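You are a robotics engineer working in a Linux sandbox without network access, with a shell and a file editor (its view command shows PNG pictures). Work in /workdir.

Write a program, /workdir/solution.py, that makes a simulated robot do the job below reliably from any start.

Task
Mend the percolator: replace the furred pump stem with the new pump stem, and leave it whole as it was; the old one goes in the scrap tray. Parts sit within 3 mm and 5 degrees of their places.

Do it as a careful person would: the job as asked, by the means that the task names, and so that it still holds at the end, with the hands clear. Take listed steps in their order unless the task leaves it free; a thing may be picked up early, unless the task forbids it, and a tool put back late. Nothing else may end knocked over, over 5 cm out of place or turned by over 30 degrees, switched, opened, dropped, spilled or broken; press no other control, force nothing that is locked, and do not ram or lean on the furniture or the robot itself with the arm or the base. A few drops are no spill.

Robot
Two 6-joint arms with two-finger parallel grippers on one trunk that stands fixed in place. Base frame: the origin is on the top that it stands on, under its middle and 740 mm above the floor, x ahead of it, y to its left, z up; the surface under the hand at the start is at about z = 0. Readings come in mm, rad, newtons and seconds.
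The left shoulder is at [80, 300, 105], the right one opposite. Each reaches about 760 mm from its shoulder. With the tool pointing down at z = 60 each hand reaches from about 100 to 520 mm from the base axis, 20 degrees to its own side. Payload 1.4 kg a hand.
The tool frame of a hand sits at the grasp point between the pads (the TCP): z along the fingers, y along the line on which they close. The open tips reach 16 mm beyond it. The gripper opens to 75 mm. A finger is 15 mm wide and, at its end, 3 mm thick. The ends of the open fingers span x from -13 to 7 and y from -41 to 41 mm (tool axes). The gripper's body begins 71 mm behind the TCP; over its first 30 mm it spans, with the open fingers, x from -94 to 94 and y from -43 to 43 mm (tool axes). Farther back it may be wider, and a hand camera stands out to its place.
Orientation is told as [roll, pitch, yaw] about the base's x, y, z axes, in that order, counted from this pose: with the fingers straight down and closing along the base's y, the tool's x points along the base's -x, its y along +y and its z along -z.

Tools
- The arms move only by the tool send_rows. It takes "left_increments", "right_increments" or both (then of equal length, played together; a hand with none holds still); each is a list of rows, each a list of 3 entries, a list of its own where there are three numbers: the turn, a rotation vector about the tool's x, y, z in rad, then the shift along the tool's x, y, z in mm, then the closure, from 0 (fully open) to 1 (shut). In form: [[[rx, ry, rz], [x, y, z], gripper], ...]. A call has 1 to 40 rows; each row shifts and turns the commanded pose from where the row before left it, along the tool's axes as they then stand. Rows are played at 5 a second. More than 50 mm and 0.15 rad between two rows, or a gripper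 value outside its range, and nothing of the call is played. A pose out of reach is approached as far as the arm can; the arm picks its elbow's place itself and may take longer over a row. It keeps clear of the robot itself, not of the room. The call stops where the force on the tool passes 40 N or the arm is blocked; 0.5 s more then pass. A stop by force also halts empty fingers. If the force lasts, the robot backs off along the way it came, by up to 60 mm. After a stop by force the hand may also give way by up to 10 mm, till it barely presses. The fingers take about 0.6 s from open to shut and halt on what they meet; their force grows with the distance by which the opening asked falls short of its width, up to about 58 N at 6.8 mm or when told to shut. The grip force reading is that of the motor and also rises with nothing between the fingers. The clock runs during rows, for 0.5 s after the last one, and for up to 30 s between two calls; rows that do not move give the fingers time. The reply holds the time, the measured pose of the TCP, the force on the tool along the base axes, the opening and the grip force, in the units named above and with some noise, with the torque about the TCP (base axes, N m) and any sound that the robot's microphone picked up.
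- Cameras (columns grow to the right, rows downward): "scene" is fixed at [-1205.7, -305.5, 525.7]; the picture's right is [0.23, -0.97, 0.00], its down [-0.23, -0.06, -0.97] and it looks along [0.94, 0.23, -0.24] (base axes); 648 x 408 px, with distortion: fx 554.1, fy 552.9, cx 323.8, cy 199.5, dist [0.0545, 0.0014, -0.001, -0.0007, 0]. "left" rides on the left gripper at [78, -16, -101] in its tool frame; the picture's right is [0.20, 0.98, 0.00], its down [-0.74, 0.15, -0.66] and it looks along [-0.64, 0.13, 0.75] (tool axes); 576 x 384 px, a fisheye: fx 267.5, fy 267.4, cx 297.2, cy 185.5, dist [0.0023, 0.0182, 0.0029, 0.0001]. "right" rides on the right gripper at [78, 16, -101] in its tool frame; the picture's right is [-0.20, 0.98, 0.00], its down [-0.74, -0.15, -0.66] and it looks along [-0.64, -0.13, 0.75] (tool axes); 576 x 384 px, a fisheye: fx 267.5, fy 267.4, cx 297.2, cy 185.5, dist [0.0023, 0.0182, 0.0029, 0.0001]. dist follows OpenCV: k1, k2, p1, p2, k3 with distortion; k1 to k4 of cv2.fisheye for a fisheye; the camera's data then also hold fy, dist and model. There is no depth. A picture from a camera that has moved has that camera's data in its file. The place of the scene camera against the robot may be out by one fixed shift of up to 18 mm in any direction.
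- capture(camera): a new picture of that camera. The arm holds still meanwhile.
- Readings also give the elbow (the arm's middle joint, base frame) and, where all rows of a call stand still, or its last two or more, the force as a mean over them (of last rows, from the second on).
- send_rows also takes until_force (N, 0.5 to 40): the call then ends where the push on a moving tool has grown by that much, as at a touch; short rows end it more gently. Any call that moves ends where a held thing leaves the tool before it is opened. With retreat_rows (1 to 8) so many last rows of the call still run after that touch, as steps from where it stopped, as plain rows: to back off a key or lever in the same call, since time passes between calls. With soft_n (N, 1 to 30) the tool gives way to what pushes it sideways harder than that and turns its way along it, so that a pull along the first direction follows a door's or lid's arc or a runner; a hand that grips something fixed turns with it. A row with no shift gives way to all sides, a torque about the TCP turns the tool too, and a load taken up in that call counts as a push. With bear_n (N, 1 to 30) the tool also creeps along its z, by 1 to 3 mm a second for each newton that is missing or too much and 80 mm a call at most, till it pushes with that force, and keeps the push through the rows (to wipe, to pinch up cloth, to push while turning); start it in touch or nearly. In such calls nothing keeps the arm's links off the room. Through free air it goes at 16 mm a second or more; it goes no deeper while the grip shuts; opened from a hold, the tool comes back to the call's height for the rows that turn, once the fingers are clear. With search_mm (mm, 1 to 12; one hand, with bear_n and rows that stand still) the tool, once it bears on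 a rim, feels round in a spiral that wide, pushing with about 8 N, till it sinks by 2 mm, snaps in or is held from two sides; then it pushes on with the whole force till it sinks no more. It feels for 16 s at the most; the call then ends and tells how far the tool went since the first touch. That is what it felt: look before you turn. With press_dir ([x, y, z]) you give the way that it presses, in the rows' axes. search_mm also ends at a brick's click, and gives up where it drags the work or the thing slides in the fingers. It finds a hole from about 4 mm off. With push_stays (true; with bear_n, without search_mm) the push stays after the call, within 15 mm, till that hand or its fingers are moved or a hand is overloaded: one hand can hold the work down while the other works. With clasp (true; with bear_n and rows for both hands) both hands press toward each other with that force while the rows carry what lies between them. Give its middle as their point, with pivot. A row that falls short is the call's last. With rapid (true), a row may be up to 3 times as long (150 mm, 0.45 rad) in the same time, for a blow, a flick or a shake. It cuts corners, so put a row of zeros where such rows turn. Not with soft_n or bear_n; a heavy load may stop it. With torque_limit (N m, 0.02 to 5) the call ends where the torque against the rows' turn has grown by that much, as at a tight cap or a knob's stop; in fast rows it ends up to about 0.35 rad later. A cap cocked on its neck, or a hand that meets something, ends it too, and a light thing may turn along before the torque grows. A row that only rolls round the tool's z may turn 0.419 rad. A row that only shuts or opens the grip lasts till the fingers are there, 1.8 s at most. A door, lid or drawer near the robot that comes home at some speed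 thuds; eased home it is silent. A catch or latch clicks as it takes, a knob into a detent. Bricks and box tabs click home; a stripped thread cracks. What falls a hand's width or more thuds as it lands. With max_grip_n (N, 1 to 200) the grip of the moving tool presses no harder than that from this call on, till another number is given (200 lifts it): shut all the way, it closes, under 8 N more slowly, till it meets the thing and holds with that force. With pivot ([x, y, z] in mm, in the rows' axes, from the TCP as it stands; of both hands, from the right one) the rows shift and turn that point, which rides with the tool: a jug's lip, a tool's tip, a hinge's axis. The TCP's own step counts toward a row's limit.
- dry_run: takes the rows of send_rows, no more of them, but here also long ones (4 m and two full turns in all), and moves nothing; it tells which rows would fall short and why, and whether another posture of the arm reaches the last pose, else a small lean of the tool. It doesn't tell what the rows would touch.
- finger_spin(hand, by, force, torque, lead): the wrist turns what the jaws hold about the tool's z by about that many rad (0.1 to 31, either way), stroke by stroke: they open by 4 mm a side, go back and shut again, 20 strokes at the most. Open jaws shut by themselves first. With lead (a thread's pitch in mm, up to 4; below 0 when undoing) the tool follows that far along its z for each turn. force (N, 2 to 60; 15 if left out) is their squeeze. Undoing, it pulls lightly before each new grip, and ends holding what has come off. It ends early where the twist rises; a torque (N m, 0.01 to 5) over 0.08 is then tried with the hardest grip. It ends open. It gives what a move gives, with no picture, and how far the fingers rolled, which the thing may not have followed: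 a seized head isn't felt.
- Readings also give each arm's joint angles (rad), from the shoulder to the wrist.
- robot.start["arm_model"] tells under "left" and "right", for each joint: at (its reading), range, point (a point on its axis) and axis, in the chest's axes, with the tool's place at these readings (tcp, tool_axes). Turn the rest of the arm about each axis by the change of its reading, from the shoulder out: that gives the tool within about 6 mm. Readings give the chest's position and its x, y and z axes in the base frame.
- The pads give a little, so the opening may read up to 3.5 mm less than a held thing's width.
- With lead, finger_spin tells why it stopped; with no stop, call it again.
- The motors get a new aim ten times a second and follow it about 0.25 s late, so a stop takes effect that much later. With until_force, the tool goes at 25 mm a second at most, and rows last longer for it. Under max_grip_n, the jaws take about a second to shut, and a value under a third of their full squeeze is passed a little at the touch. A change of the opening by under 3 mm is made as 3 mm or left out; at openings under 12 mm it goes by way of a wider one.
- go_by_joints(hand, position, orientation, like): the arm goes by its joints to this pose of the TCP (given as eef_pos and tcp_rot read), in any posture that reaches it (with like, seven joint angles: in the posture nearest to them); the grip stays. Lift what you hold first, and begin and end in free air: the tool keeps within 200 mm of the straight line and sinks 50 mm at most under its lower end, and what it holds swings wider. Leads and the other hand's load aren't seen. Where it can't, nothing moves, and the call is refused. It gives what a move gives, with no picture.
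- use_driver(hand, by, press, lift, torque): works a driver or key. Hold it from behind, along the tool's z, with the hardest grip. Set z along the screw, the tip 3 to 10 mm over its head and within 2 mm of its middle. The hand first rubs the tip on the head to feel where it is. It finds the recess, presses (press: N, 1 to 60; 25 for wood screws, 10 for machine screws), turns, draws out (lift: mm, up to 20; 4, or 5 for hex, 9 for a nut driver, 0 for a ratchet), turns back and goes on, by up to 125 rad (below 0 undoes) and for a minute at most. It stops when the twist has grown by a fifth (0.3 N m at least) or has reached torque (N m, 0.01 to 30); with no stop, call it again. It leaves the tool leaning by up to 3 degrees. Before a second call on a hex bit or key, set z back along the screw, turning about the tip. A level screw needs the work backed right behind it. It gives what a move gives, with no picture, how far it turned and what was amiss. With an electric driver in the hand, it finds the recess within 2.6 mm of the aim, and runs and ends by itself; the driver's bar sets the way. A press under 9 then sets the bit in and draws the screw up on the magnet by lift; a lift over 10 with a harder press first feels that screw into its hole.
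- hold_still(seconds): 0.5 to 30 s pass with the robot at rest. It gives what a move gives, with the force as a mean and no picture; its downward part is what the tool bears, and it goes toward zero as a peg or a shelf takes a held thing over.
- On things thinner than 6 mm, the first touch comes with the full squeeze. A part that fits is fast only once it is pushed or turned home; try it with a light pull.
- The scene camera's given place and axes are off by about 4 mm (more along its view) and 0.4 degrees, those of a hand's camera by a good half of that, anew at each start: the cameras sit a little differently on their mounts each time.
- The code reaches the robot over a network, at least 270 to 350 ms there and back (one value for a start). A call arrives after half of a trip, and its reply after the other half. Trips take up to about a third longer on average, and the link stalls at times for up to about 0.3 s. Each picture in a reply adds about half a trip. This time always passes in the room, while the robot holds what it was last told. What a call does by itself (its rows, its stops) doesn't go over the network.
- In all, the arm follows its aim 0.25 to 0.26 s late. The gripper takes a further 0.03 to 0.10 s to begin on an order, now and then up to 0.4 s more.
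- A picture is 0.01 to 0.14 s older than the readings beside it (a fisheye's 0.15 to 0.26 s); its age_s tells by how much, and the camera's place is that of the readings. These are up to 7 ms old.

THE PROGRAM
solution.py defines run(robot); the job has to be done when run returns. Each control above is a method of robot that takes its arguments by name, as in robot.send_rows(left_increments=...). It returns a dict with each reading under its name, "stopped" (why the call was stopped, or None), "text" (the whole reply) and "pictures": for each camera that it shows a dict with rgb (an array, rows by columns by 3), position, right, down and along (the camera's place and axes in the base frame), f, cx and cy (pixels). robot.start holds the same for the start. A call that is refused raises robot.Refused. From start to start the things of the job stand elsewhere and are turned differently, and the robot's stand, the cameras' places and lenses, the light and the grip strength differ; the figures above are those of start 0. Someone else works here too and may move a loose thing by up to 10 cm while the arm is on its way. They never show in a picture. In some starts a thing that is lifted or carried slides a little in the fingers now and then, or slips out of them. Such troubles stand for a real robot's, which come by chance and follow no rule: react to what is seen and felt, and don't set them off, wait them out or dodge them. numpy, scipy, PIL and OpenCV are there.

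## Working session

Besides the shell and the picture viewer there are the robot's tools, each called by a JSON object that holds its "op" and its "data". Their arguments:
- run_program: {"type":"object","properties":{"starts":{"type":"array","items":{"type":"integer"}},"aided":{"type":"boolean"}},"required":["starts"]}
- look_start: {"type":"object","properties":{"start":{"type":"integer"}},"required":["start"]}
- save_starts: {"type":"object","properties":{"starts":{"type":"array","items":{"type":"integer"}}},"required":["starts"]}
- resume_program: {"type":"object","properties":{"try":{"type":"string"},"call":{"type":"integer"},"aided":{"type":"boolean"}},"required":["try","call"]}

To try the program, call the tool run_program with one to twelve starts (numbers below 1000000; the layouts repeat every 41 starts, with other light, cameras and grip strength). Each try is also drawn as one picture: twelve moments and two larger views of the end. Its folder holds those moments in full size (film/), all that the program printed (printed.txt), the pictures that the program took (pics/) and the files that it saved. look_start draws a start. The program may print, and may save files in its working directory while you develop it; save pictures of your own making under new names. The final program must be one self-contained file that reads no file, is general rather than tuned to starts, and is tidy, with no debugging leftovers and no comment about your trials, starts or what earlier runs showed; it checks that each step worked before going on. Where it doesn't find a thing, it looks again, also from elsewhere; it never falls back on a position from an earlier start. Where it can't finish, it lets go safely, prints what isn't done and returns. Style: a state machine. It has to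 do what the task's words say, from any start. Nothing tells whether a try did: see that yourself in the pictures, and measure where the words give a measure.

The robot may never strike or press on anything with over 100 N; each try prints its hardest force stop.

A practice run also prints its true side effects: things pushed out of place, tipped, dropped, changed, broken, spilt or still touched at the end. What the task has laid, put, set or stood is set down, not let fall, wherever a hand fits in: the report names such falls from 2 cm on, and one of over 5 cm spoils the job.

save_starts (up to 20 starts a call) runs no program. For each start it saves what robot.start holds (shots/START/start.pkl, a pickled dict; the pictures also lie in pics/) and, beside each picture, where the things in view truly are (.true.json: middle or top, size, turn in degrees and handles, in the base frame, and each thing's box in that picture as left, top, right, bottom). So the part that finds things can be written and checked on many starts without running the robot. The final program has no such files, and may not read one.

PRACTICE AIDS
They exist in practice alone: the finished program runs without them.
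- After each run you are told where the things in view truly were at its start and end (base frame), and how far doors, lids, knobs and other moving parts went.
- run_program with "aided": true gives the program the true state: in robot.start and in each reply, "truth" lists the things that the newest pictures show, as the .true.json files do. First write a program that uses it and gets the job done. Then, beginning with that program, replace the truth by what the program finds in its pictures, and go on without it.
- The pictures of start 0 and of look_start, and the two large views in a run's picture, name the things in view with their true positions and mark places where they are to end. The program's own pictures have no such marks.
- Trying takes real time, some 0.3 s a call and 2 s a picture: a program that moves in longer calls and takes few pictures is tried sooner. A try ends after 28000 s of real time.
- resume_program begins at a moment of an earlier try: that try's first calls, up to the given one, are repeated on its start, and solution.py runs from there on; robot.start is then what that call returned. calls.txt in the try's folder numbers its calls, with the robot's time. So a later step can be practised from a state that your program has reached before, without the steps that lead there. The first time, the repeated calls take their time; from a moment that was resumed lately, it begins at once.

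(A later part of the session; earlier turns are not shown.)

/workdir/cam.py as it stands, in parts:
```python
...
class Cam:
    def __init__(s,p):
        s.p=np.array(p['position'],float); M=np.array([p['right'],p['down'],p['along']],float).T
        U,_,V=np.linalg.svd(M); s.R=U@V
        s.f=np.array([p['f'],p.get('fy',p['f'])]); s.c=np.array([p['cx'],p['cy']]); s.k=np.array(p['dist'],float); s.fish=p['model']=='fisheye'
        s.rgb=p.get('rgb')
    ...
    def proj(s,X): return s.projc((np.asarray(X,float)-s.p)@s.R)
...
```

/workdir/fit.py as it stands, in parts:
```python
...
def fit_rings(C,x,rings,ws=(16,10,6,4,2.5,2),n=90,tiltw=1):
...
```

View /workdir/v/m.png

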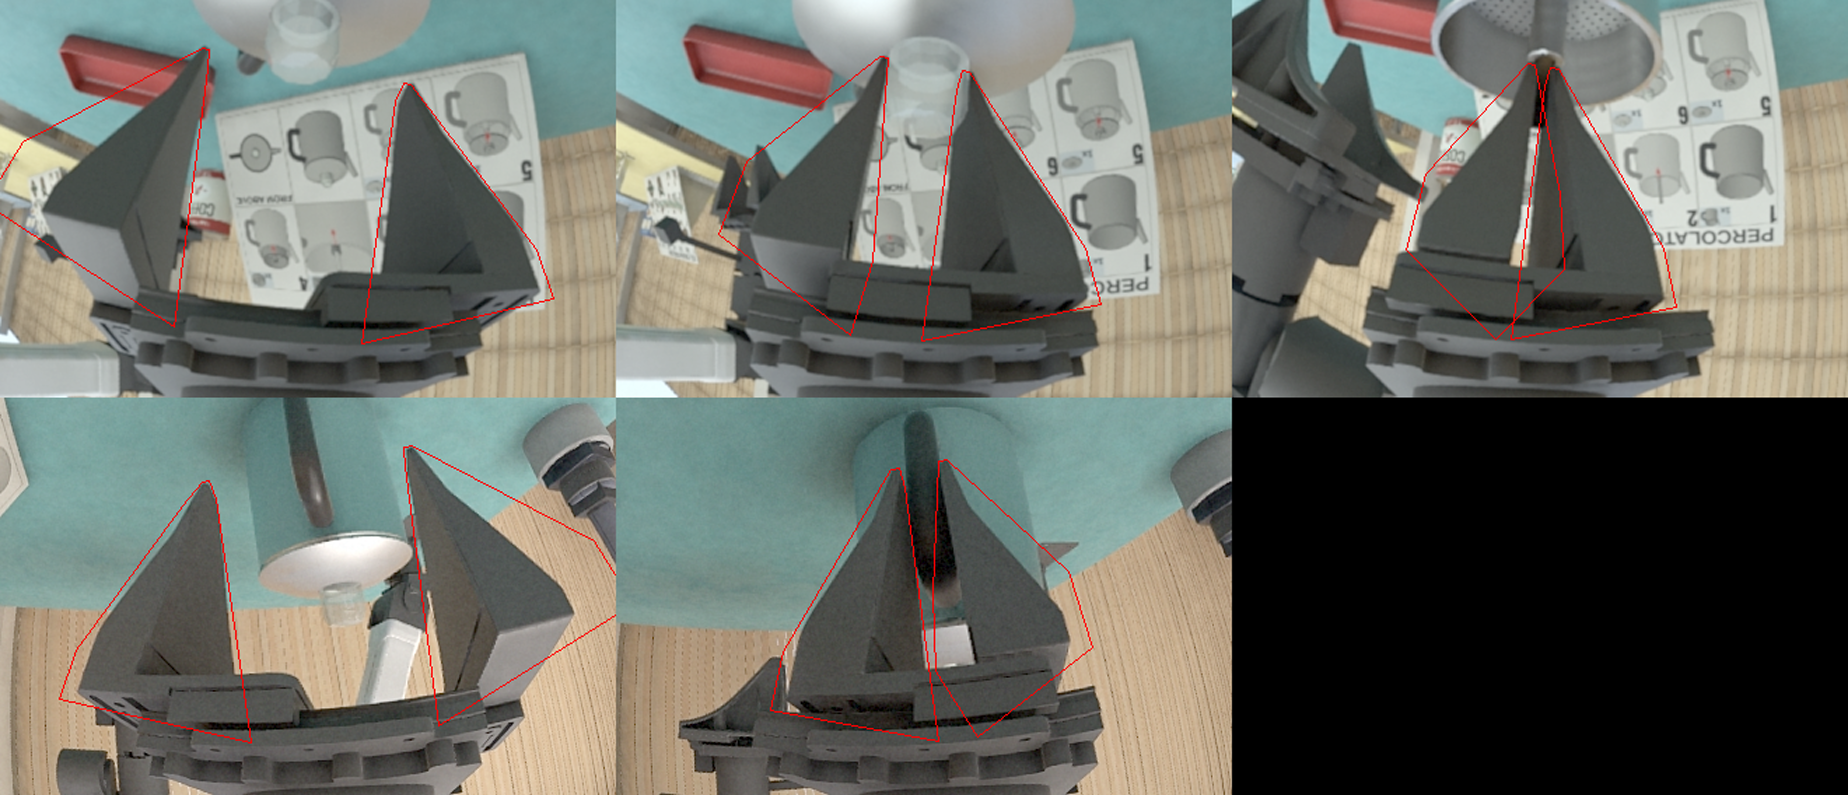

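```bash
mkdir -p /workdir/src; cd /workdir; cat > src/10_geometry.py <<'E'
UP = np.array([0.0, 0.0, 1.0])
FINGERS_DOWN = np.diag([-1.0, 1.0, -1.0])


def unit(v):
    v = np.asarray(v, float)
    return v / np.maximum(np.linalg.norm(v, axis=-1, keepdims=True), 1e-12)


def length(v):
    return float(np.linalg.norm(v))


def at_height(point, z):
    return np.array([point[0], point[1], z], float)


def heading(angle):
    return np.array([np.cos(angle), np.sin(angle), 0.0])


def bearing(v):
    return float(np.arctan2(v[1], v[0]))


def wrap(angle):
    return (angle + np.pi) % (2 * np.pi) - np.pi


def turn(rotvec):
    """Rotation matrices of rotation vectors."""
    rotvec = np.asarray(rotvec, float)
    return Rotation.from_rotvec(rotvec.reshape(-1, 3)).as_matrix().reshape(rotvec.shape + (3,))


def turn_of(matrix):
    return Rotation.from_matrix(matrix).as_rotvec()


def turn_between(a, b):
    """The least rotation that takes direction a to direction b."""
    axis = np.cross(a, b)
    return turn(unit(axis) * np.arctan2(length(axis), np.dot(a, b)))


def lean_of(axis):
    """Degrees between an axis and the vertical."""
    return float(np.degrees(np.arccos(np.clip(axis[2], -1, 1))))


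def orthonormal(matrix):
    u, _, vt = np.linalg.svd(np.asarray(matrix, float))
    return u @ vt


def pointing(yaw, pitch, roll=0.0):
    """Tool axes with the fingers raised by pitch degrees from straight down towards yaw (rad)."""
    return (turn([0, 0, yaw]) @ turn([0, -np.radians(pitch), 0]) @ FINGERS_DOWN
            @ turn([0, 0, np.radians(roll)]))


class Pose:
    """A place p and axes R."""

    def __init__(self, p, R):
        self.p, self.R = np.array(p, float), np.array(R, float)

    def __mul__(self, other):
        return Pose(self.p + self.R @ other.p, self.R @ other.R)

    def inverse(self):
        return Pose(-self.R.T @ self.p, self.R.T)

    def to_world(self, points):
        return np.asarray(points, float) @ self.R.T + self.p

    def to_local(self, points):
        return (np.asarray(points, float) - self.p) @ self.R

    def shifted(self, shift):
        return Pose(self.p + shift, self.R)

    def towards(self, other, share):
        return Pose(self.p + share * (other.p - self.p),
                    self.R @ turn(share * turn_of(self.R.T @ other.R)))

    def angle_to(self, other):
        return length(turn_of(self.R.T @ other.R))


class Chain:
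    """Kinematics of one arm, and how its true joint angles differ from the motors' readings."""

    JOINTS = [0, 1, 3, 4, 5, 6]
    SAG = np.radians([0, 0.05, 0.09, 0.4, 0.65, 0])  # rad for each N m of the links' weight

    def __init__(self, model, chest):
        self.zero = np.array(model["at"])[self.JOINTS]
        self.limits = np.array(model["range"])[self.JOINTS]
        self.points = chest.to_world(np.array(model["point"])[self.JOINTS])
        self.axes = unit(np.array(model["axis"])[self.JOINTS]) @ chest.R.T
        self.tool = chest * Pose(model["tcp"], orthonormal(np.transpose(model["tool_axes"])))
        self.base = at_height(self.points[0], 0)
        self.offsets = np.zeros(6)

    def frames(self, q):
        """Tool place and axes, and the joints' points and axes, for each row of joint angles."""
        q = np.atleast_2d(q)
        turns = turn((q - self.zero)[:, :, None] * self.axes)
        R, shift = np.tile(np.eye(3), (len(q), 1, 1)), np.zeros((len(q), 3))
        points, axes = np.empty((2, len(q), 6, 3))
        for j in range(6):
            points[:, j], axes[:, j] = R @ self.points[j] + shift, R @ self.axes[j]
            R = R @ turns[:, j]
            shift = points[:, j] - R @ self.points[j]
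        return R @ self.tool.p + shift, R @ self.tool.R, points, axes

    def pose(self, q):
        p, R, _, _ = self.frames(q)
        return Pose(p[0], R[0])

    def slack(self, q):
        """True less read joint angles."""
        tcp, _, points, axes = self.frames(q)
        weights = [(1, 1.2, (points[:, 1] + points[:, 2]) / 2), (2, 0.9, (points[:, 2] + points[:, 3]) / 2),
                   (3, 0.7, points[:, 3]), (5, 0.7, (points[:, 5] + tcp) / 2)]
        torque = np.zeros((len(tcp), 6))
        for last, mass, centre in weights:
            moments = np.cross(centre[:, None] - points, [0, 0, -0.0098 * mass])
            torque[:, :last + 1] += np.sum(moments * axes, axis=2)[:, :last + 1]
        return self.offsets + self.SAG * torque

    def correction(self, q):
        """What takes the read tool pose to the true one at these read angles."""
        return self.pose(q).inverse() * self.pose(q + self.slack(q)[0])

    def solve(self, poses):
        """Read joint angles that truly give these poses, and their least distance to a joint's end."""
        p, R = np.array([t.p for t in poses]), np.array([t.R for t in poses])
        q = np.tile([0, 0.4, 1.3, 1.0, 1.57, 0.0], (len(p), 1))
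        q[:, 0] = self.zero[0] + self.axes[0, 2] * (
            np.arctan2(p[:, 1] - self.base[1], p[:, 0] - self.base[0]) - bearing(self.tool.p - self.base))
        for _ in range(30):
            tcp, axes_now, points, axes = self.frames(q)
            error = np.hstack([(p - tcp) / 200, turn_of(R @ axes_now.transpose(0, 2, 1))])
            if np.abs(error).max() < 1e-5:
                break
            jacobian = np.concatenate([np.cross(axes, tcp[:, None] - points) / 200, axes], axis=2)
            step = np.linalg.solve(jacobian @ jacobian.transpose(0, 2, 1) + 1e-3 * np.eye(6),
                                   jacobian @ error[:, :, None])[:, :, 0]
            step /= np.maximum(1, np.abs(step).max(axis=1, keepdims=True) / 0.5)
            q = np.clip(q + step, self.limits[:, 0] - 0.2, self.limits[:, 1] + 0.2)
        read = q - self.slack(q - self.offsets)
        both = np.stack([q, read])
        room = np.minimum(both - self.limits[:, 0], self.limits[:, 1] - both).min(axis=(0, 2))
        room = np.minimum(room, (read[:, 2] - 0.45) / 2)
        return read, np.where(np.abs(error).max(axis=1) < 2e-3, room, -1.0)
E
cat > src/20_pictures.py <<'E'
class Picture:
    """A hand camera's picture with the camera's pose."""

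    def __init__(self, data):
        self.rgb = np.asarray(data["rgb"], np.uint8)
        self.focus = np.array([data["f"], data["fy"]], float)
        self.centre = np.array([data["cx"], data["cy"]], float)
        self.dist = np.array(data["dist"], float)
        self.read_pose = Pose(data["position"], orthonormal(
            np.transpose([data["right"], data["down"], data["along"]])))
        self.camera = self.read_pose
        self.tool = None
        self.q = None
        self.usable = None

    def bend(self, angle):
        a2, k = angle * angle, self.dist
        return 1 + a2 * (k[0] + a2 * (k[1] + a2 * (k[2] + a2 * k[3])))

    def project_local(self, points):
        across = np.hypot(points[..., 0], points[..., 1]) + 1e-9
        angle = np.minimum(np.arctan2(across, points[..., 2]), 1.6)
        return points[..., :2] * (angle * self.bend(angle) / across)[..., None] * self.focus + self.centre

    def project(self, points):
        return self.project_local(self.camera.to_local(points))

    def local_rays(self, pixels):
        flat = (np.asarray(pixels, float) - self.centre) / self.focus
        bent = np.linalg.norm(flat, axis=-1) + 1e-12
        angle = bent
        for _ in range(8):
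            angle = bent / self.bend(angle)
        return np.concatenate([flat * (np.sin(angle) / bent)[..., None], np.cos(angle)[..., None]], axis=-1)

    def rays(self, pixels):
        return self.local_rays(pixels) @ self.camera.R.T

    def mask_own_hand(self, width):
        """Marks the pixels that show the room, not the fingers or the dark corners."""
        rows, cols = self.rgb.shape[:2]
        mask = np.zeros((rows, cols), np.uint8)
        cv2.circle(mask, tuple(int(c) for c in self.centre), int(1.1 * self.focus[0]), 1, -1)
        mask[:2], mask[-2:], mask[:, :2], mask[:, -2:] = 0, 0, 0, 0
        hand = np.zeros_like(mask)
        solids = [np.array(solid, float) * [1, side, 1] + [0, side * width / 2, 0]
                  for solid in FINGER_SOLIDS for side in (-1, 1)] + [np.array(PALM_SOLID, float)]
        for solid in solids:
            between = (solid[:, None] + solid[None]).reshape(-1, 3) / 2
            outline = cv2.convexHull(np.round(self.project(self.tool.to_world(between))).astype(np.int32))
            cv2.fillConvexPoly(hand, outline, 1)
        self.usable = (mask & (1 - cv2.dilate(hand, np.ones((5, 5), np.uint8)))).astype(np.float32)

    @cached_property
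    def tones(self):
        """Smoothed colours on a scale that doesn't depend on the exposure."""
        rgb = self.rgb.astype(np.float32) + 4
        level = np.percentile(rgb[self.usable > 0].mean(axis=1), 50)
        return cv2.GaussianBlur(100 * np.sqrt(rgb / level), (0, 0), 0.7).astype(np.float32)

    @cached_property
    def slopes(self):
        """Products of the colour gradients (xx, xy, yy) and the mask."""
        gx = cv2.Sobel(self.tones, cv2.CV_32F, 1, 0, scale=1 / 8)
        gy = cv2.Sobel(self.tones, cv2.CV_32F, 0, 1, scale=1 / 8)
        return np.dstack([(gx * gx).sum(2), (gx * gy).sum(2), (gy * gy).sum(2), self.usable])

    @cached_property
    def hues(self):
        """Logarithms of red and of blue over green."""
        logs = np.log(cv2.GaussianBlur(self.rgb.astype(np.float32) + 6, (0, 0), 1.0))
        return np.dstack([logs[..., 0] - logs[..., 1], logs[..., 2] - logs[..., 1]])


def sample(image, pixels):
    """Bilinear values of an image at pixels; zero outside it."""
    flat = pixels.reshape(-1, 2)
    grid = np.zeros((-(-len(flat) // 1024) * 1024, 2), np.float32)
    grid[:len(flat)] = flat
    values = cv2.remap(image, grid.reshape(-1, 1024, 2), None, cv2.INTER_LINEAR)
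    return values.reshape(len(grid), -1)[:len(flat)].reshape(pixels.shape[:-1] + image.shape[2:])


def robust_fit(residuals, x, prior, spread, scale, rounds):
    """Gauss-Newton with Cauchy weights on the rows of residuals(x) and a normal prior on x."""
    x, spread = np.array(x, float), np.asarray(spread, float)
    for _ in range(rounds):
        now = residuals(x)
        weights = 1 / np.sqrt(1 + np.sum(now * now, axis=1, keepdims=True) / scale ** 2) / scale
        steps = np.diag(np.minimum(spread, 1.0) * 1e-3)
        jacobian = np.stack([((residuals(x + step) - now) * weights).ravel() * s / step.sum()
                             for step, s in zip(steps, spread)], axis=1)
        normal = jacobian.T @ jacobian + np.eye(len(x))
        x -= spread * np.linalg.solve(normal, jacobian.T @ (now * weights).ravel() + (x - prior) / spread)
    return x


def find_fingertips(pictures):
    """Pixels of the two open fingertips, from pictures that differ in all but the hand."""
    first = pictures[0]
    light = np.percentile([p.rgb.max(axis=2) / np.median(p.rgb.max(axis=2)) for p in pictures], 60, axis=0)
    tips = []
    for corner in FINGERTIP_CORNERS:
        left, top = np.round(first.project(first.tool.to_world(corner))).astype(int) - 20
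        patch = cv2.resize(light[top:top + 45, left:left + 41], None, fx=6, fy=6, interpolation=cv2.INTER_CUBIC)
        dark = patch < (np.percentile(patch, 4) + np.percentile(patch, 60)) / 2
        _, labels, stats, _ = cv2.connectedComponentsWithStats(dark.astype(np.uint8))
        rows, cols = np.nonzero(labels == 1 + np.argmax(stats[1:, cv2.CC_STAT_AREA]))
        tip = np.array([cols[rows < rows.min() + 9].mean(), rows.min()])
        tips.append((tip + 0.5) / 6 - 0.5 + [left, top])
    return np.array(tips)


def track_features(pictures):
    """Picture numbers, track numbers and camera rays of features that several pictures share."""
    sift, matcher = cv2.SIFT_create(1500, contrastThreshold=0.02, enable_precise_upscale=True), cv2.BFMatcher()
    rays, marks = [], []
    for picture in pictures:
        grey = cv2.normalize(cv2.cvtColor(picture.rgb, cv2.COLOR_RGB2GRAY), None, 0, 255, cv2.NORM_MINMAX)
        points, described = sift.detectAndCompute(
            grey, cv2.erode(picture.usable.astype(np.uint8), np.ones((13, 13), np.uint8)))
        rays.append(picture.local_rays(np.array([k.pt for k in points]).reshape(-1, 2)))
        marks.append(described)
    first = np.cumsum([0] + [len(r) for r in rays])
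    links = [np.zeros((0, 2), int)]
    for i, j in itertools.combinations(range(len(pictures)), 2):
        if min(len(rays[i]), len(rays[j])) < 20 or pictures[i].camera.R[:, 2] @ pictures[j].camera.R[:, 2] < 0.6:
            continue
        pairs = np.array([(a.queryIdx, a.trainIdx) for a, b in matcher.knnMatch(marks[i], marks[j], k=2)
                          if a.distance < 0.72 * b.distance], int).reshape(-1, 2)
        a, b = rays[i][pairs[:, 0]], rays[j][pairs[:, 1]]
        if len(pairs) < 15:
            continue
        _, good = cv2.findEssentialMat(a[:, :2] / a[:, 2:], b[:, :2] / b[:, 2:], np.eye(3), cv2.RANSAC, 0.999, 0.003)
        if good is not None and good.sum() >= 12:
            links.append(pairs[good.ravel() > 0] + [first[i], first[j]])
    links = np.concatenate(links)
    _, track = connected_components(coo_matrix((np.ones(len(links)), links.T), shape=(first[-1],) * 2), directed=False)
    view = np.repeat(np.arange(len(pictures)), np.diff(first))
    seen = np.zeros((track.max() + 1, len(pictures)), int)
    np.add.at(seen, (track, view), 1)
    keep = ((seen.sum(axis=1) >= 2) & (seen.max(axis=1) == 1))[track]
    return view[keep], np.unique(track[keep], return_inverse=True)[1], np.concatenate(rays)[keep]


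def triangulate(origins, rays, track):
    across = np.eye(3) - rays[:, :, None] * rays[:, None]
    member = coo_matrix((np.ones(len(track)), (track, np.arange(len(track))))).tocsr()
    matrices = (member @ across.reshape(-1, 9)).reshape(-1, 3, 3) + 1e-9 * np.eye(3)
    return np.linalg.solve(matrices, (member @ (across @ origins[:, :, None])[:, :, 0])[:, :, None])[:, :, 0]


def calibrate(chain, read_mount, pictures):
    """Sets the chain's joint offsets from the features in these pictures.

    Returns the camera's true mount, the features' median error in pixels and their number.
    """
    view, track, rays = track_features(pictures)
    if len(view) < 100:
        return read_mount, np.inf, len(view)
    tips = find_fingertips(pictures)
    q = np.array([p.q for p in pictures])
    chain.offsets = np.zeros(6)
    sagged = q + chain.slack(q)
    residue = [p.read_pose * read_mount.inverse() * chain.pose(p.q).inverse() for p in pictures]
    residue_p, residue_R = np.array([r.p for r in residue]), np.array([r.R for r in residue])

    def mount_of(x):
        return Pose(read_mount.p + x[9:12], turn(x[6:9]) @ read_mount.R)

    def residuals(x):
        mount = mount_of(x)
        p, R, _, _ = chain.frames(sagged + x[:6])
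        places = (residue_R @ (p + R @ mount.p)[:, :, None])[:, :, 0] + residue_p
        world_rays = ((residue_R @ R @ mount.R)[view] @ rays[:, :, None])[:, :, 0]
        sight = unit(triangulate(places[view], world_rays, track)[track] - places[view])
        return np.cross(sight, world_rays) * pictures[0].focus[0]

    def with_tips(x):
        miss = pictures[0].project_local(mount_of(x[0]).to_local(FINGERTIP_CORNERS)) - tips
        return miss

    spread = np.r_[np.radians([0.4, 0.6, 0.6, 3, 3, 3]), np.full(3, 0.004), np.full(3, 2.0)]
    x = np.zeros(12)
    for scale in (6.0, 2.0, 1.0):
        x[6:] = robust_fit(lambda m: pictures[0].project_local(
            mount_of(np.r_[x[:6], m]).to_local(FINGERTIP_CORNERS)) - tips, x[6:], 0, spread[6:], scale / 2, 4)
        weight = np.sqrt(150 / len(view))
        x[:9] = robust_fit(lambda a: weight * residuals(np.r_[a, x[9:]]), x[:9], 0, spread[:9] * weight, scale * weight, 4)
    chain.offsets = x[:6]
    return mount_of(x), float(np.median(np.linalg.norm(residuals(x), axis=1))), len(view)
E
cat > src/00_head.py <<'E'
"""Replaces the pump stem of a percolator."""

import itertools
from functools import cached_property

import cv2
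import numpy as np
from scipy import ndimage
from scipy.sparse import coo_matrix
from scipy.sparse.csgraph import connected_components
from scipy.spatial.transform import Rotation

# The gripper in the tool frame (mm); a finger's y counts from its pad.
FINGERTIP_CORNERS = np.array([[5.7, -39.5, 16.0], [5.7, 39.5, 16.0]])
FINGER_SOLIDS = [
    [(6, 0, 16), (6, 3, 16), (-4, 0, 16), (-4, 2, 16), (7, 0, 0), (7, 6, 0), (-13, 0, 0), (-13, 3, 0)],
    [(7, 0, 0), (7, 6, 0), (-13, 0, 0), (11, 0, -52), (11, 25, -52), (-62, 0, -58), (11, 25, -70), (11, 0, -70)],
]
PALM_SOLID = [(x, y, z) for x in (-45, 34) for y in (-46, 46) for z in (-71, -100)]
E
cat > build.py <<'E'
import glob,sys
def source():
    return '\n\n'.join(open(f).read() for f in sorted(glob.glob('/workdir/src/*.py')))
def make(out='/workdir/core.py'): open(out,'w').write(source())
if __name__=='__main__': make(*sys.argv[1:])
E
python3 - <<'E'
import re
s=open('/workdir/src/20_pictures.py').read()
a=s.index("    def with_tips(x):");b=s.index("    chain.offsets = x[:6]")
s=s[:a]+'''    def tip_residuals(m):
        return pictures[0].project_local(mount_of(np.r_[np.zeros(6), m]).to_local(FINGERTIP_CORNERS)) - tips

    mount_error = robust_fit(tip_residuals, np.zeros(6), 0, [0.004] * 3 + [2.0] * 3, 4.0, 3)
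    mount_error = robust_fit(tip_residuals, mount_error, 0, [0.004] * 3 + [2.0] * 3, 0.7, 4)
    offsets = np.zeros(6)
    spread = np.radians([0.3, 0.5, 0.5, 3, 3, 3]) * np.sqrt(200 / len(view))
    for scale in (6.0, 2.0, 0.8):
        offsets = robust_fit(lambda o: residuals(np.r_[o, mount_error]), offsets, 0, spread, scale, 5)
    x = np.r_[offsets, mount_error]
'''+s[b:]
open('/workdir/src/20_pictures.py','w').write(s)
E
python3 build.py; cat > t_cal.py <<'E'
import pickle,glob,time,sys
from core import *
import fit,cam
np.set_printoptions(suppress=True,linewidth=170,precision=2)
TR={'runs/011_start2':(285,65),'runs/011_start6':(318,150),'runs/011_start28':(285,62)}
def rd(l,h): return Pose(l[h+'_eef_pos'],Rotation.from_euler('xyz',l[h+'_tcp_rot']).as_matrix()@FINGERS_DOWN)
def load(run,h,pat='k*'):
    st=pickle.load(open(run+'/start.pkl','rb'));ch=Chain(st['arm_model'][h],Pose([0,0,105],np.eye(3)));P=[];M=[]
    for f in sorted(glob.glob(f'{run}/{pat}_{h}.pkl')):
        d=pickle.load(open(f,'rb'));p=Picture(d['pic']);p.d=d;p.q=np.array(d['last'][h+'_joint angles'])[Chain.JOINTS];M.append(rd(d['last'],h).inverse()*p.read_pose);P.append(p)
    m=Pose(np.mean([x.p for x in M],0),orthonormal(np.mean([x.R for x in M],0)))
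    for p in P: p.tool=p.read_pose*m.inverse();p.mask_own_hand(75)
    return ch,m,P
if __name__=='__main__':
  for run in TR:
    for h in ('left','right'):
        ch,m,P=load(run,h)
        for sub in (range(21),[0,2,4,6,9,10,11,12,15,16]):
            t=time.time();mt,e,n=calibrate(ch,m,[P[i] for i in sub]);t=time.time()-t
            X=[]
            for p in P[:17]:
                c=p.read_pose*m.inverse()*ch.correction(p.q)*mt;C=cam.Cam(p.d['pic']);C.p=c.p;C.R=c.R
                u=C.proj(np.r_[TR[run],126])
                if not(60<u[0]<510 and 30<u[1]<250) or np.linalg.norm(c.p-np.r_[TR[run],126])>330: continue
                x,q=fit.fit_rings(C,np.r_[TR[run],126,0,0],[(54,0)],ws=(10,6,4,2.5,2),tiltw=300)
                if q[0]>.55: X.append(x[:3]-np.r_[TR[run],126])
            print(run[-7:],h[0],'%.1fs e%.2f n%d'%(t,e,n),np.degrees(ch.offsets),mt.p-m.p,'lid',len(X),np.median(X,0) if X else '',np.std(X,0) if X else '')
E
python3 t_cal.py
```

```text
_start2 l 7.7s e0.40 n3639 [ 0.01  0.1  -0.01  2.07 -0.83  0.89] [-1.3  -0.08  1.09] lid 9 [-10.49  -1.37   0.31] [1.77 3.36 4.21]
_start2 l 1.9s e0.50 n1510 [ 0.   -1.4  -0.13  2.05 -1.    1.01] [-1.31 -0.08  1.03] lid 9 [-10.83  -1.94   8.85] [1.1  1.51 2.44]
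_start2 r 7.6s e0.47 n2929 [-0.    0.11 -0.37  3.96  0.73  0.2 ] [ 0.55 -0.98  0.37] lid 7 [-14.57  -3.99   3.67] [0.56 0.79 0.39]
_start2 r 2.2s e0.38 n1107 [ 0.    0.3  -0.08  3.52  0.76  0.17] [ 0.55 -0.99  0.37] lid 7 [-13.28  -3.25   1.55] [0.52 0.69 0.42]
_start6 l 7.9s e0.46 n2631 [ 0.01 -0.14 -0.46  3.41 -0.58  1.52] [-0.59  0.31 -0.08] lid 8 [-14.65   0.27   3.4 ] [0.34 0.62 0.34]
_start6 l 1.9s e0.46 n990 [ 0.01 -0.12 -0.02  2.91 -0.6   1.41] [-0.59  0.32 -0.08] lid 8 [-13.71  -0.55   1.73] [0.41 0.39 0.45]
_start6 r 7.2s e0.50 n3914 [-0.02  0.02 -0.2   1.51 -1.08 -0.77] [3.09 0.72 0.44] lid 2 [-5.2   1.11 -1.73] [0.34 0.8  0.15]
_start6 r 1.7s e0.44 n1529 [ 0.    0.22 -0.19  1.27 -1.25 -0.99] [3.13 0.64 0.39] lid 2 [-5.19  2.85 -2.71] [0.02 1.57 0.4 ]
start28 l 7.8s e0.43 n4261 [-0.09 -0.78 -0.02  2.85 -2.02 -2.41] [-3.15  0.64 -1.86] lid 9 [-13.97  -0.59   5.22] [0.36 0.67 0.95]
start28 l 1.8s e0.37 n1720 [ 0.01 -0.36 -0.44  3.23 -2.17 -2.67] [-3.11  0.65 -1.86] lid 11 [-15.29  -1.1    5.1 ] [1.96 6.71 8.25]
start28 r 6.7s e0.46 n3305 [-0.   -0.33 -0.2  -2.39 -0.18  0.49] [ 0.21  0.08 -2.  ] lid 6 [11.6  -0.19 -0.56] [0.54 0.25 0.15]
start28 r 1.7s e0.38 n1204 [ 0.   -0.37 -0.27 -2.3  -0.31  0.44] [ 0.15  0.07 -1.99] lid 6 [10.74  0.03  0.34] [0.48 0.36 0.19]
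```

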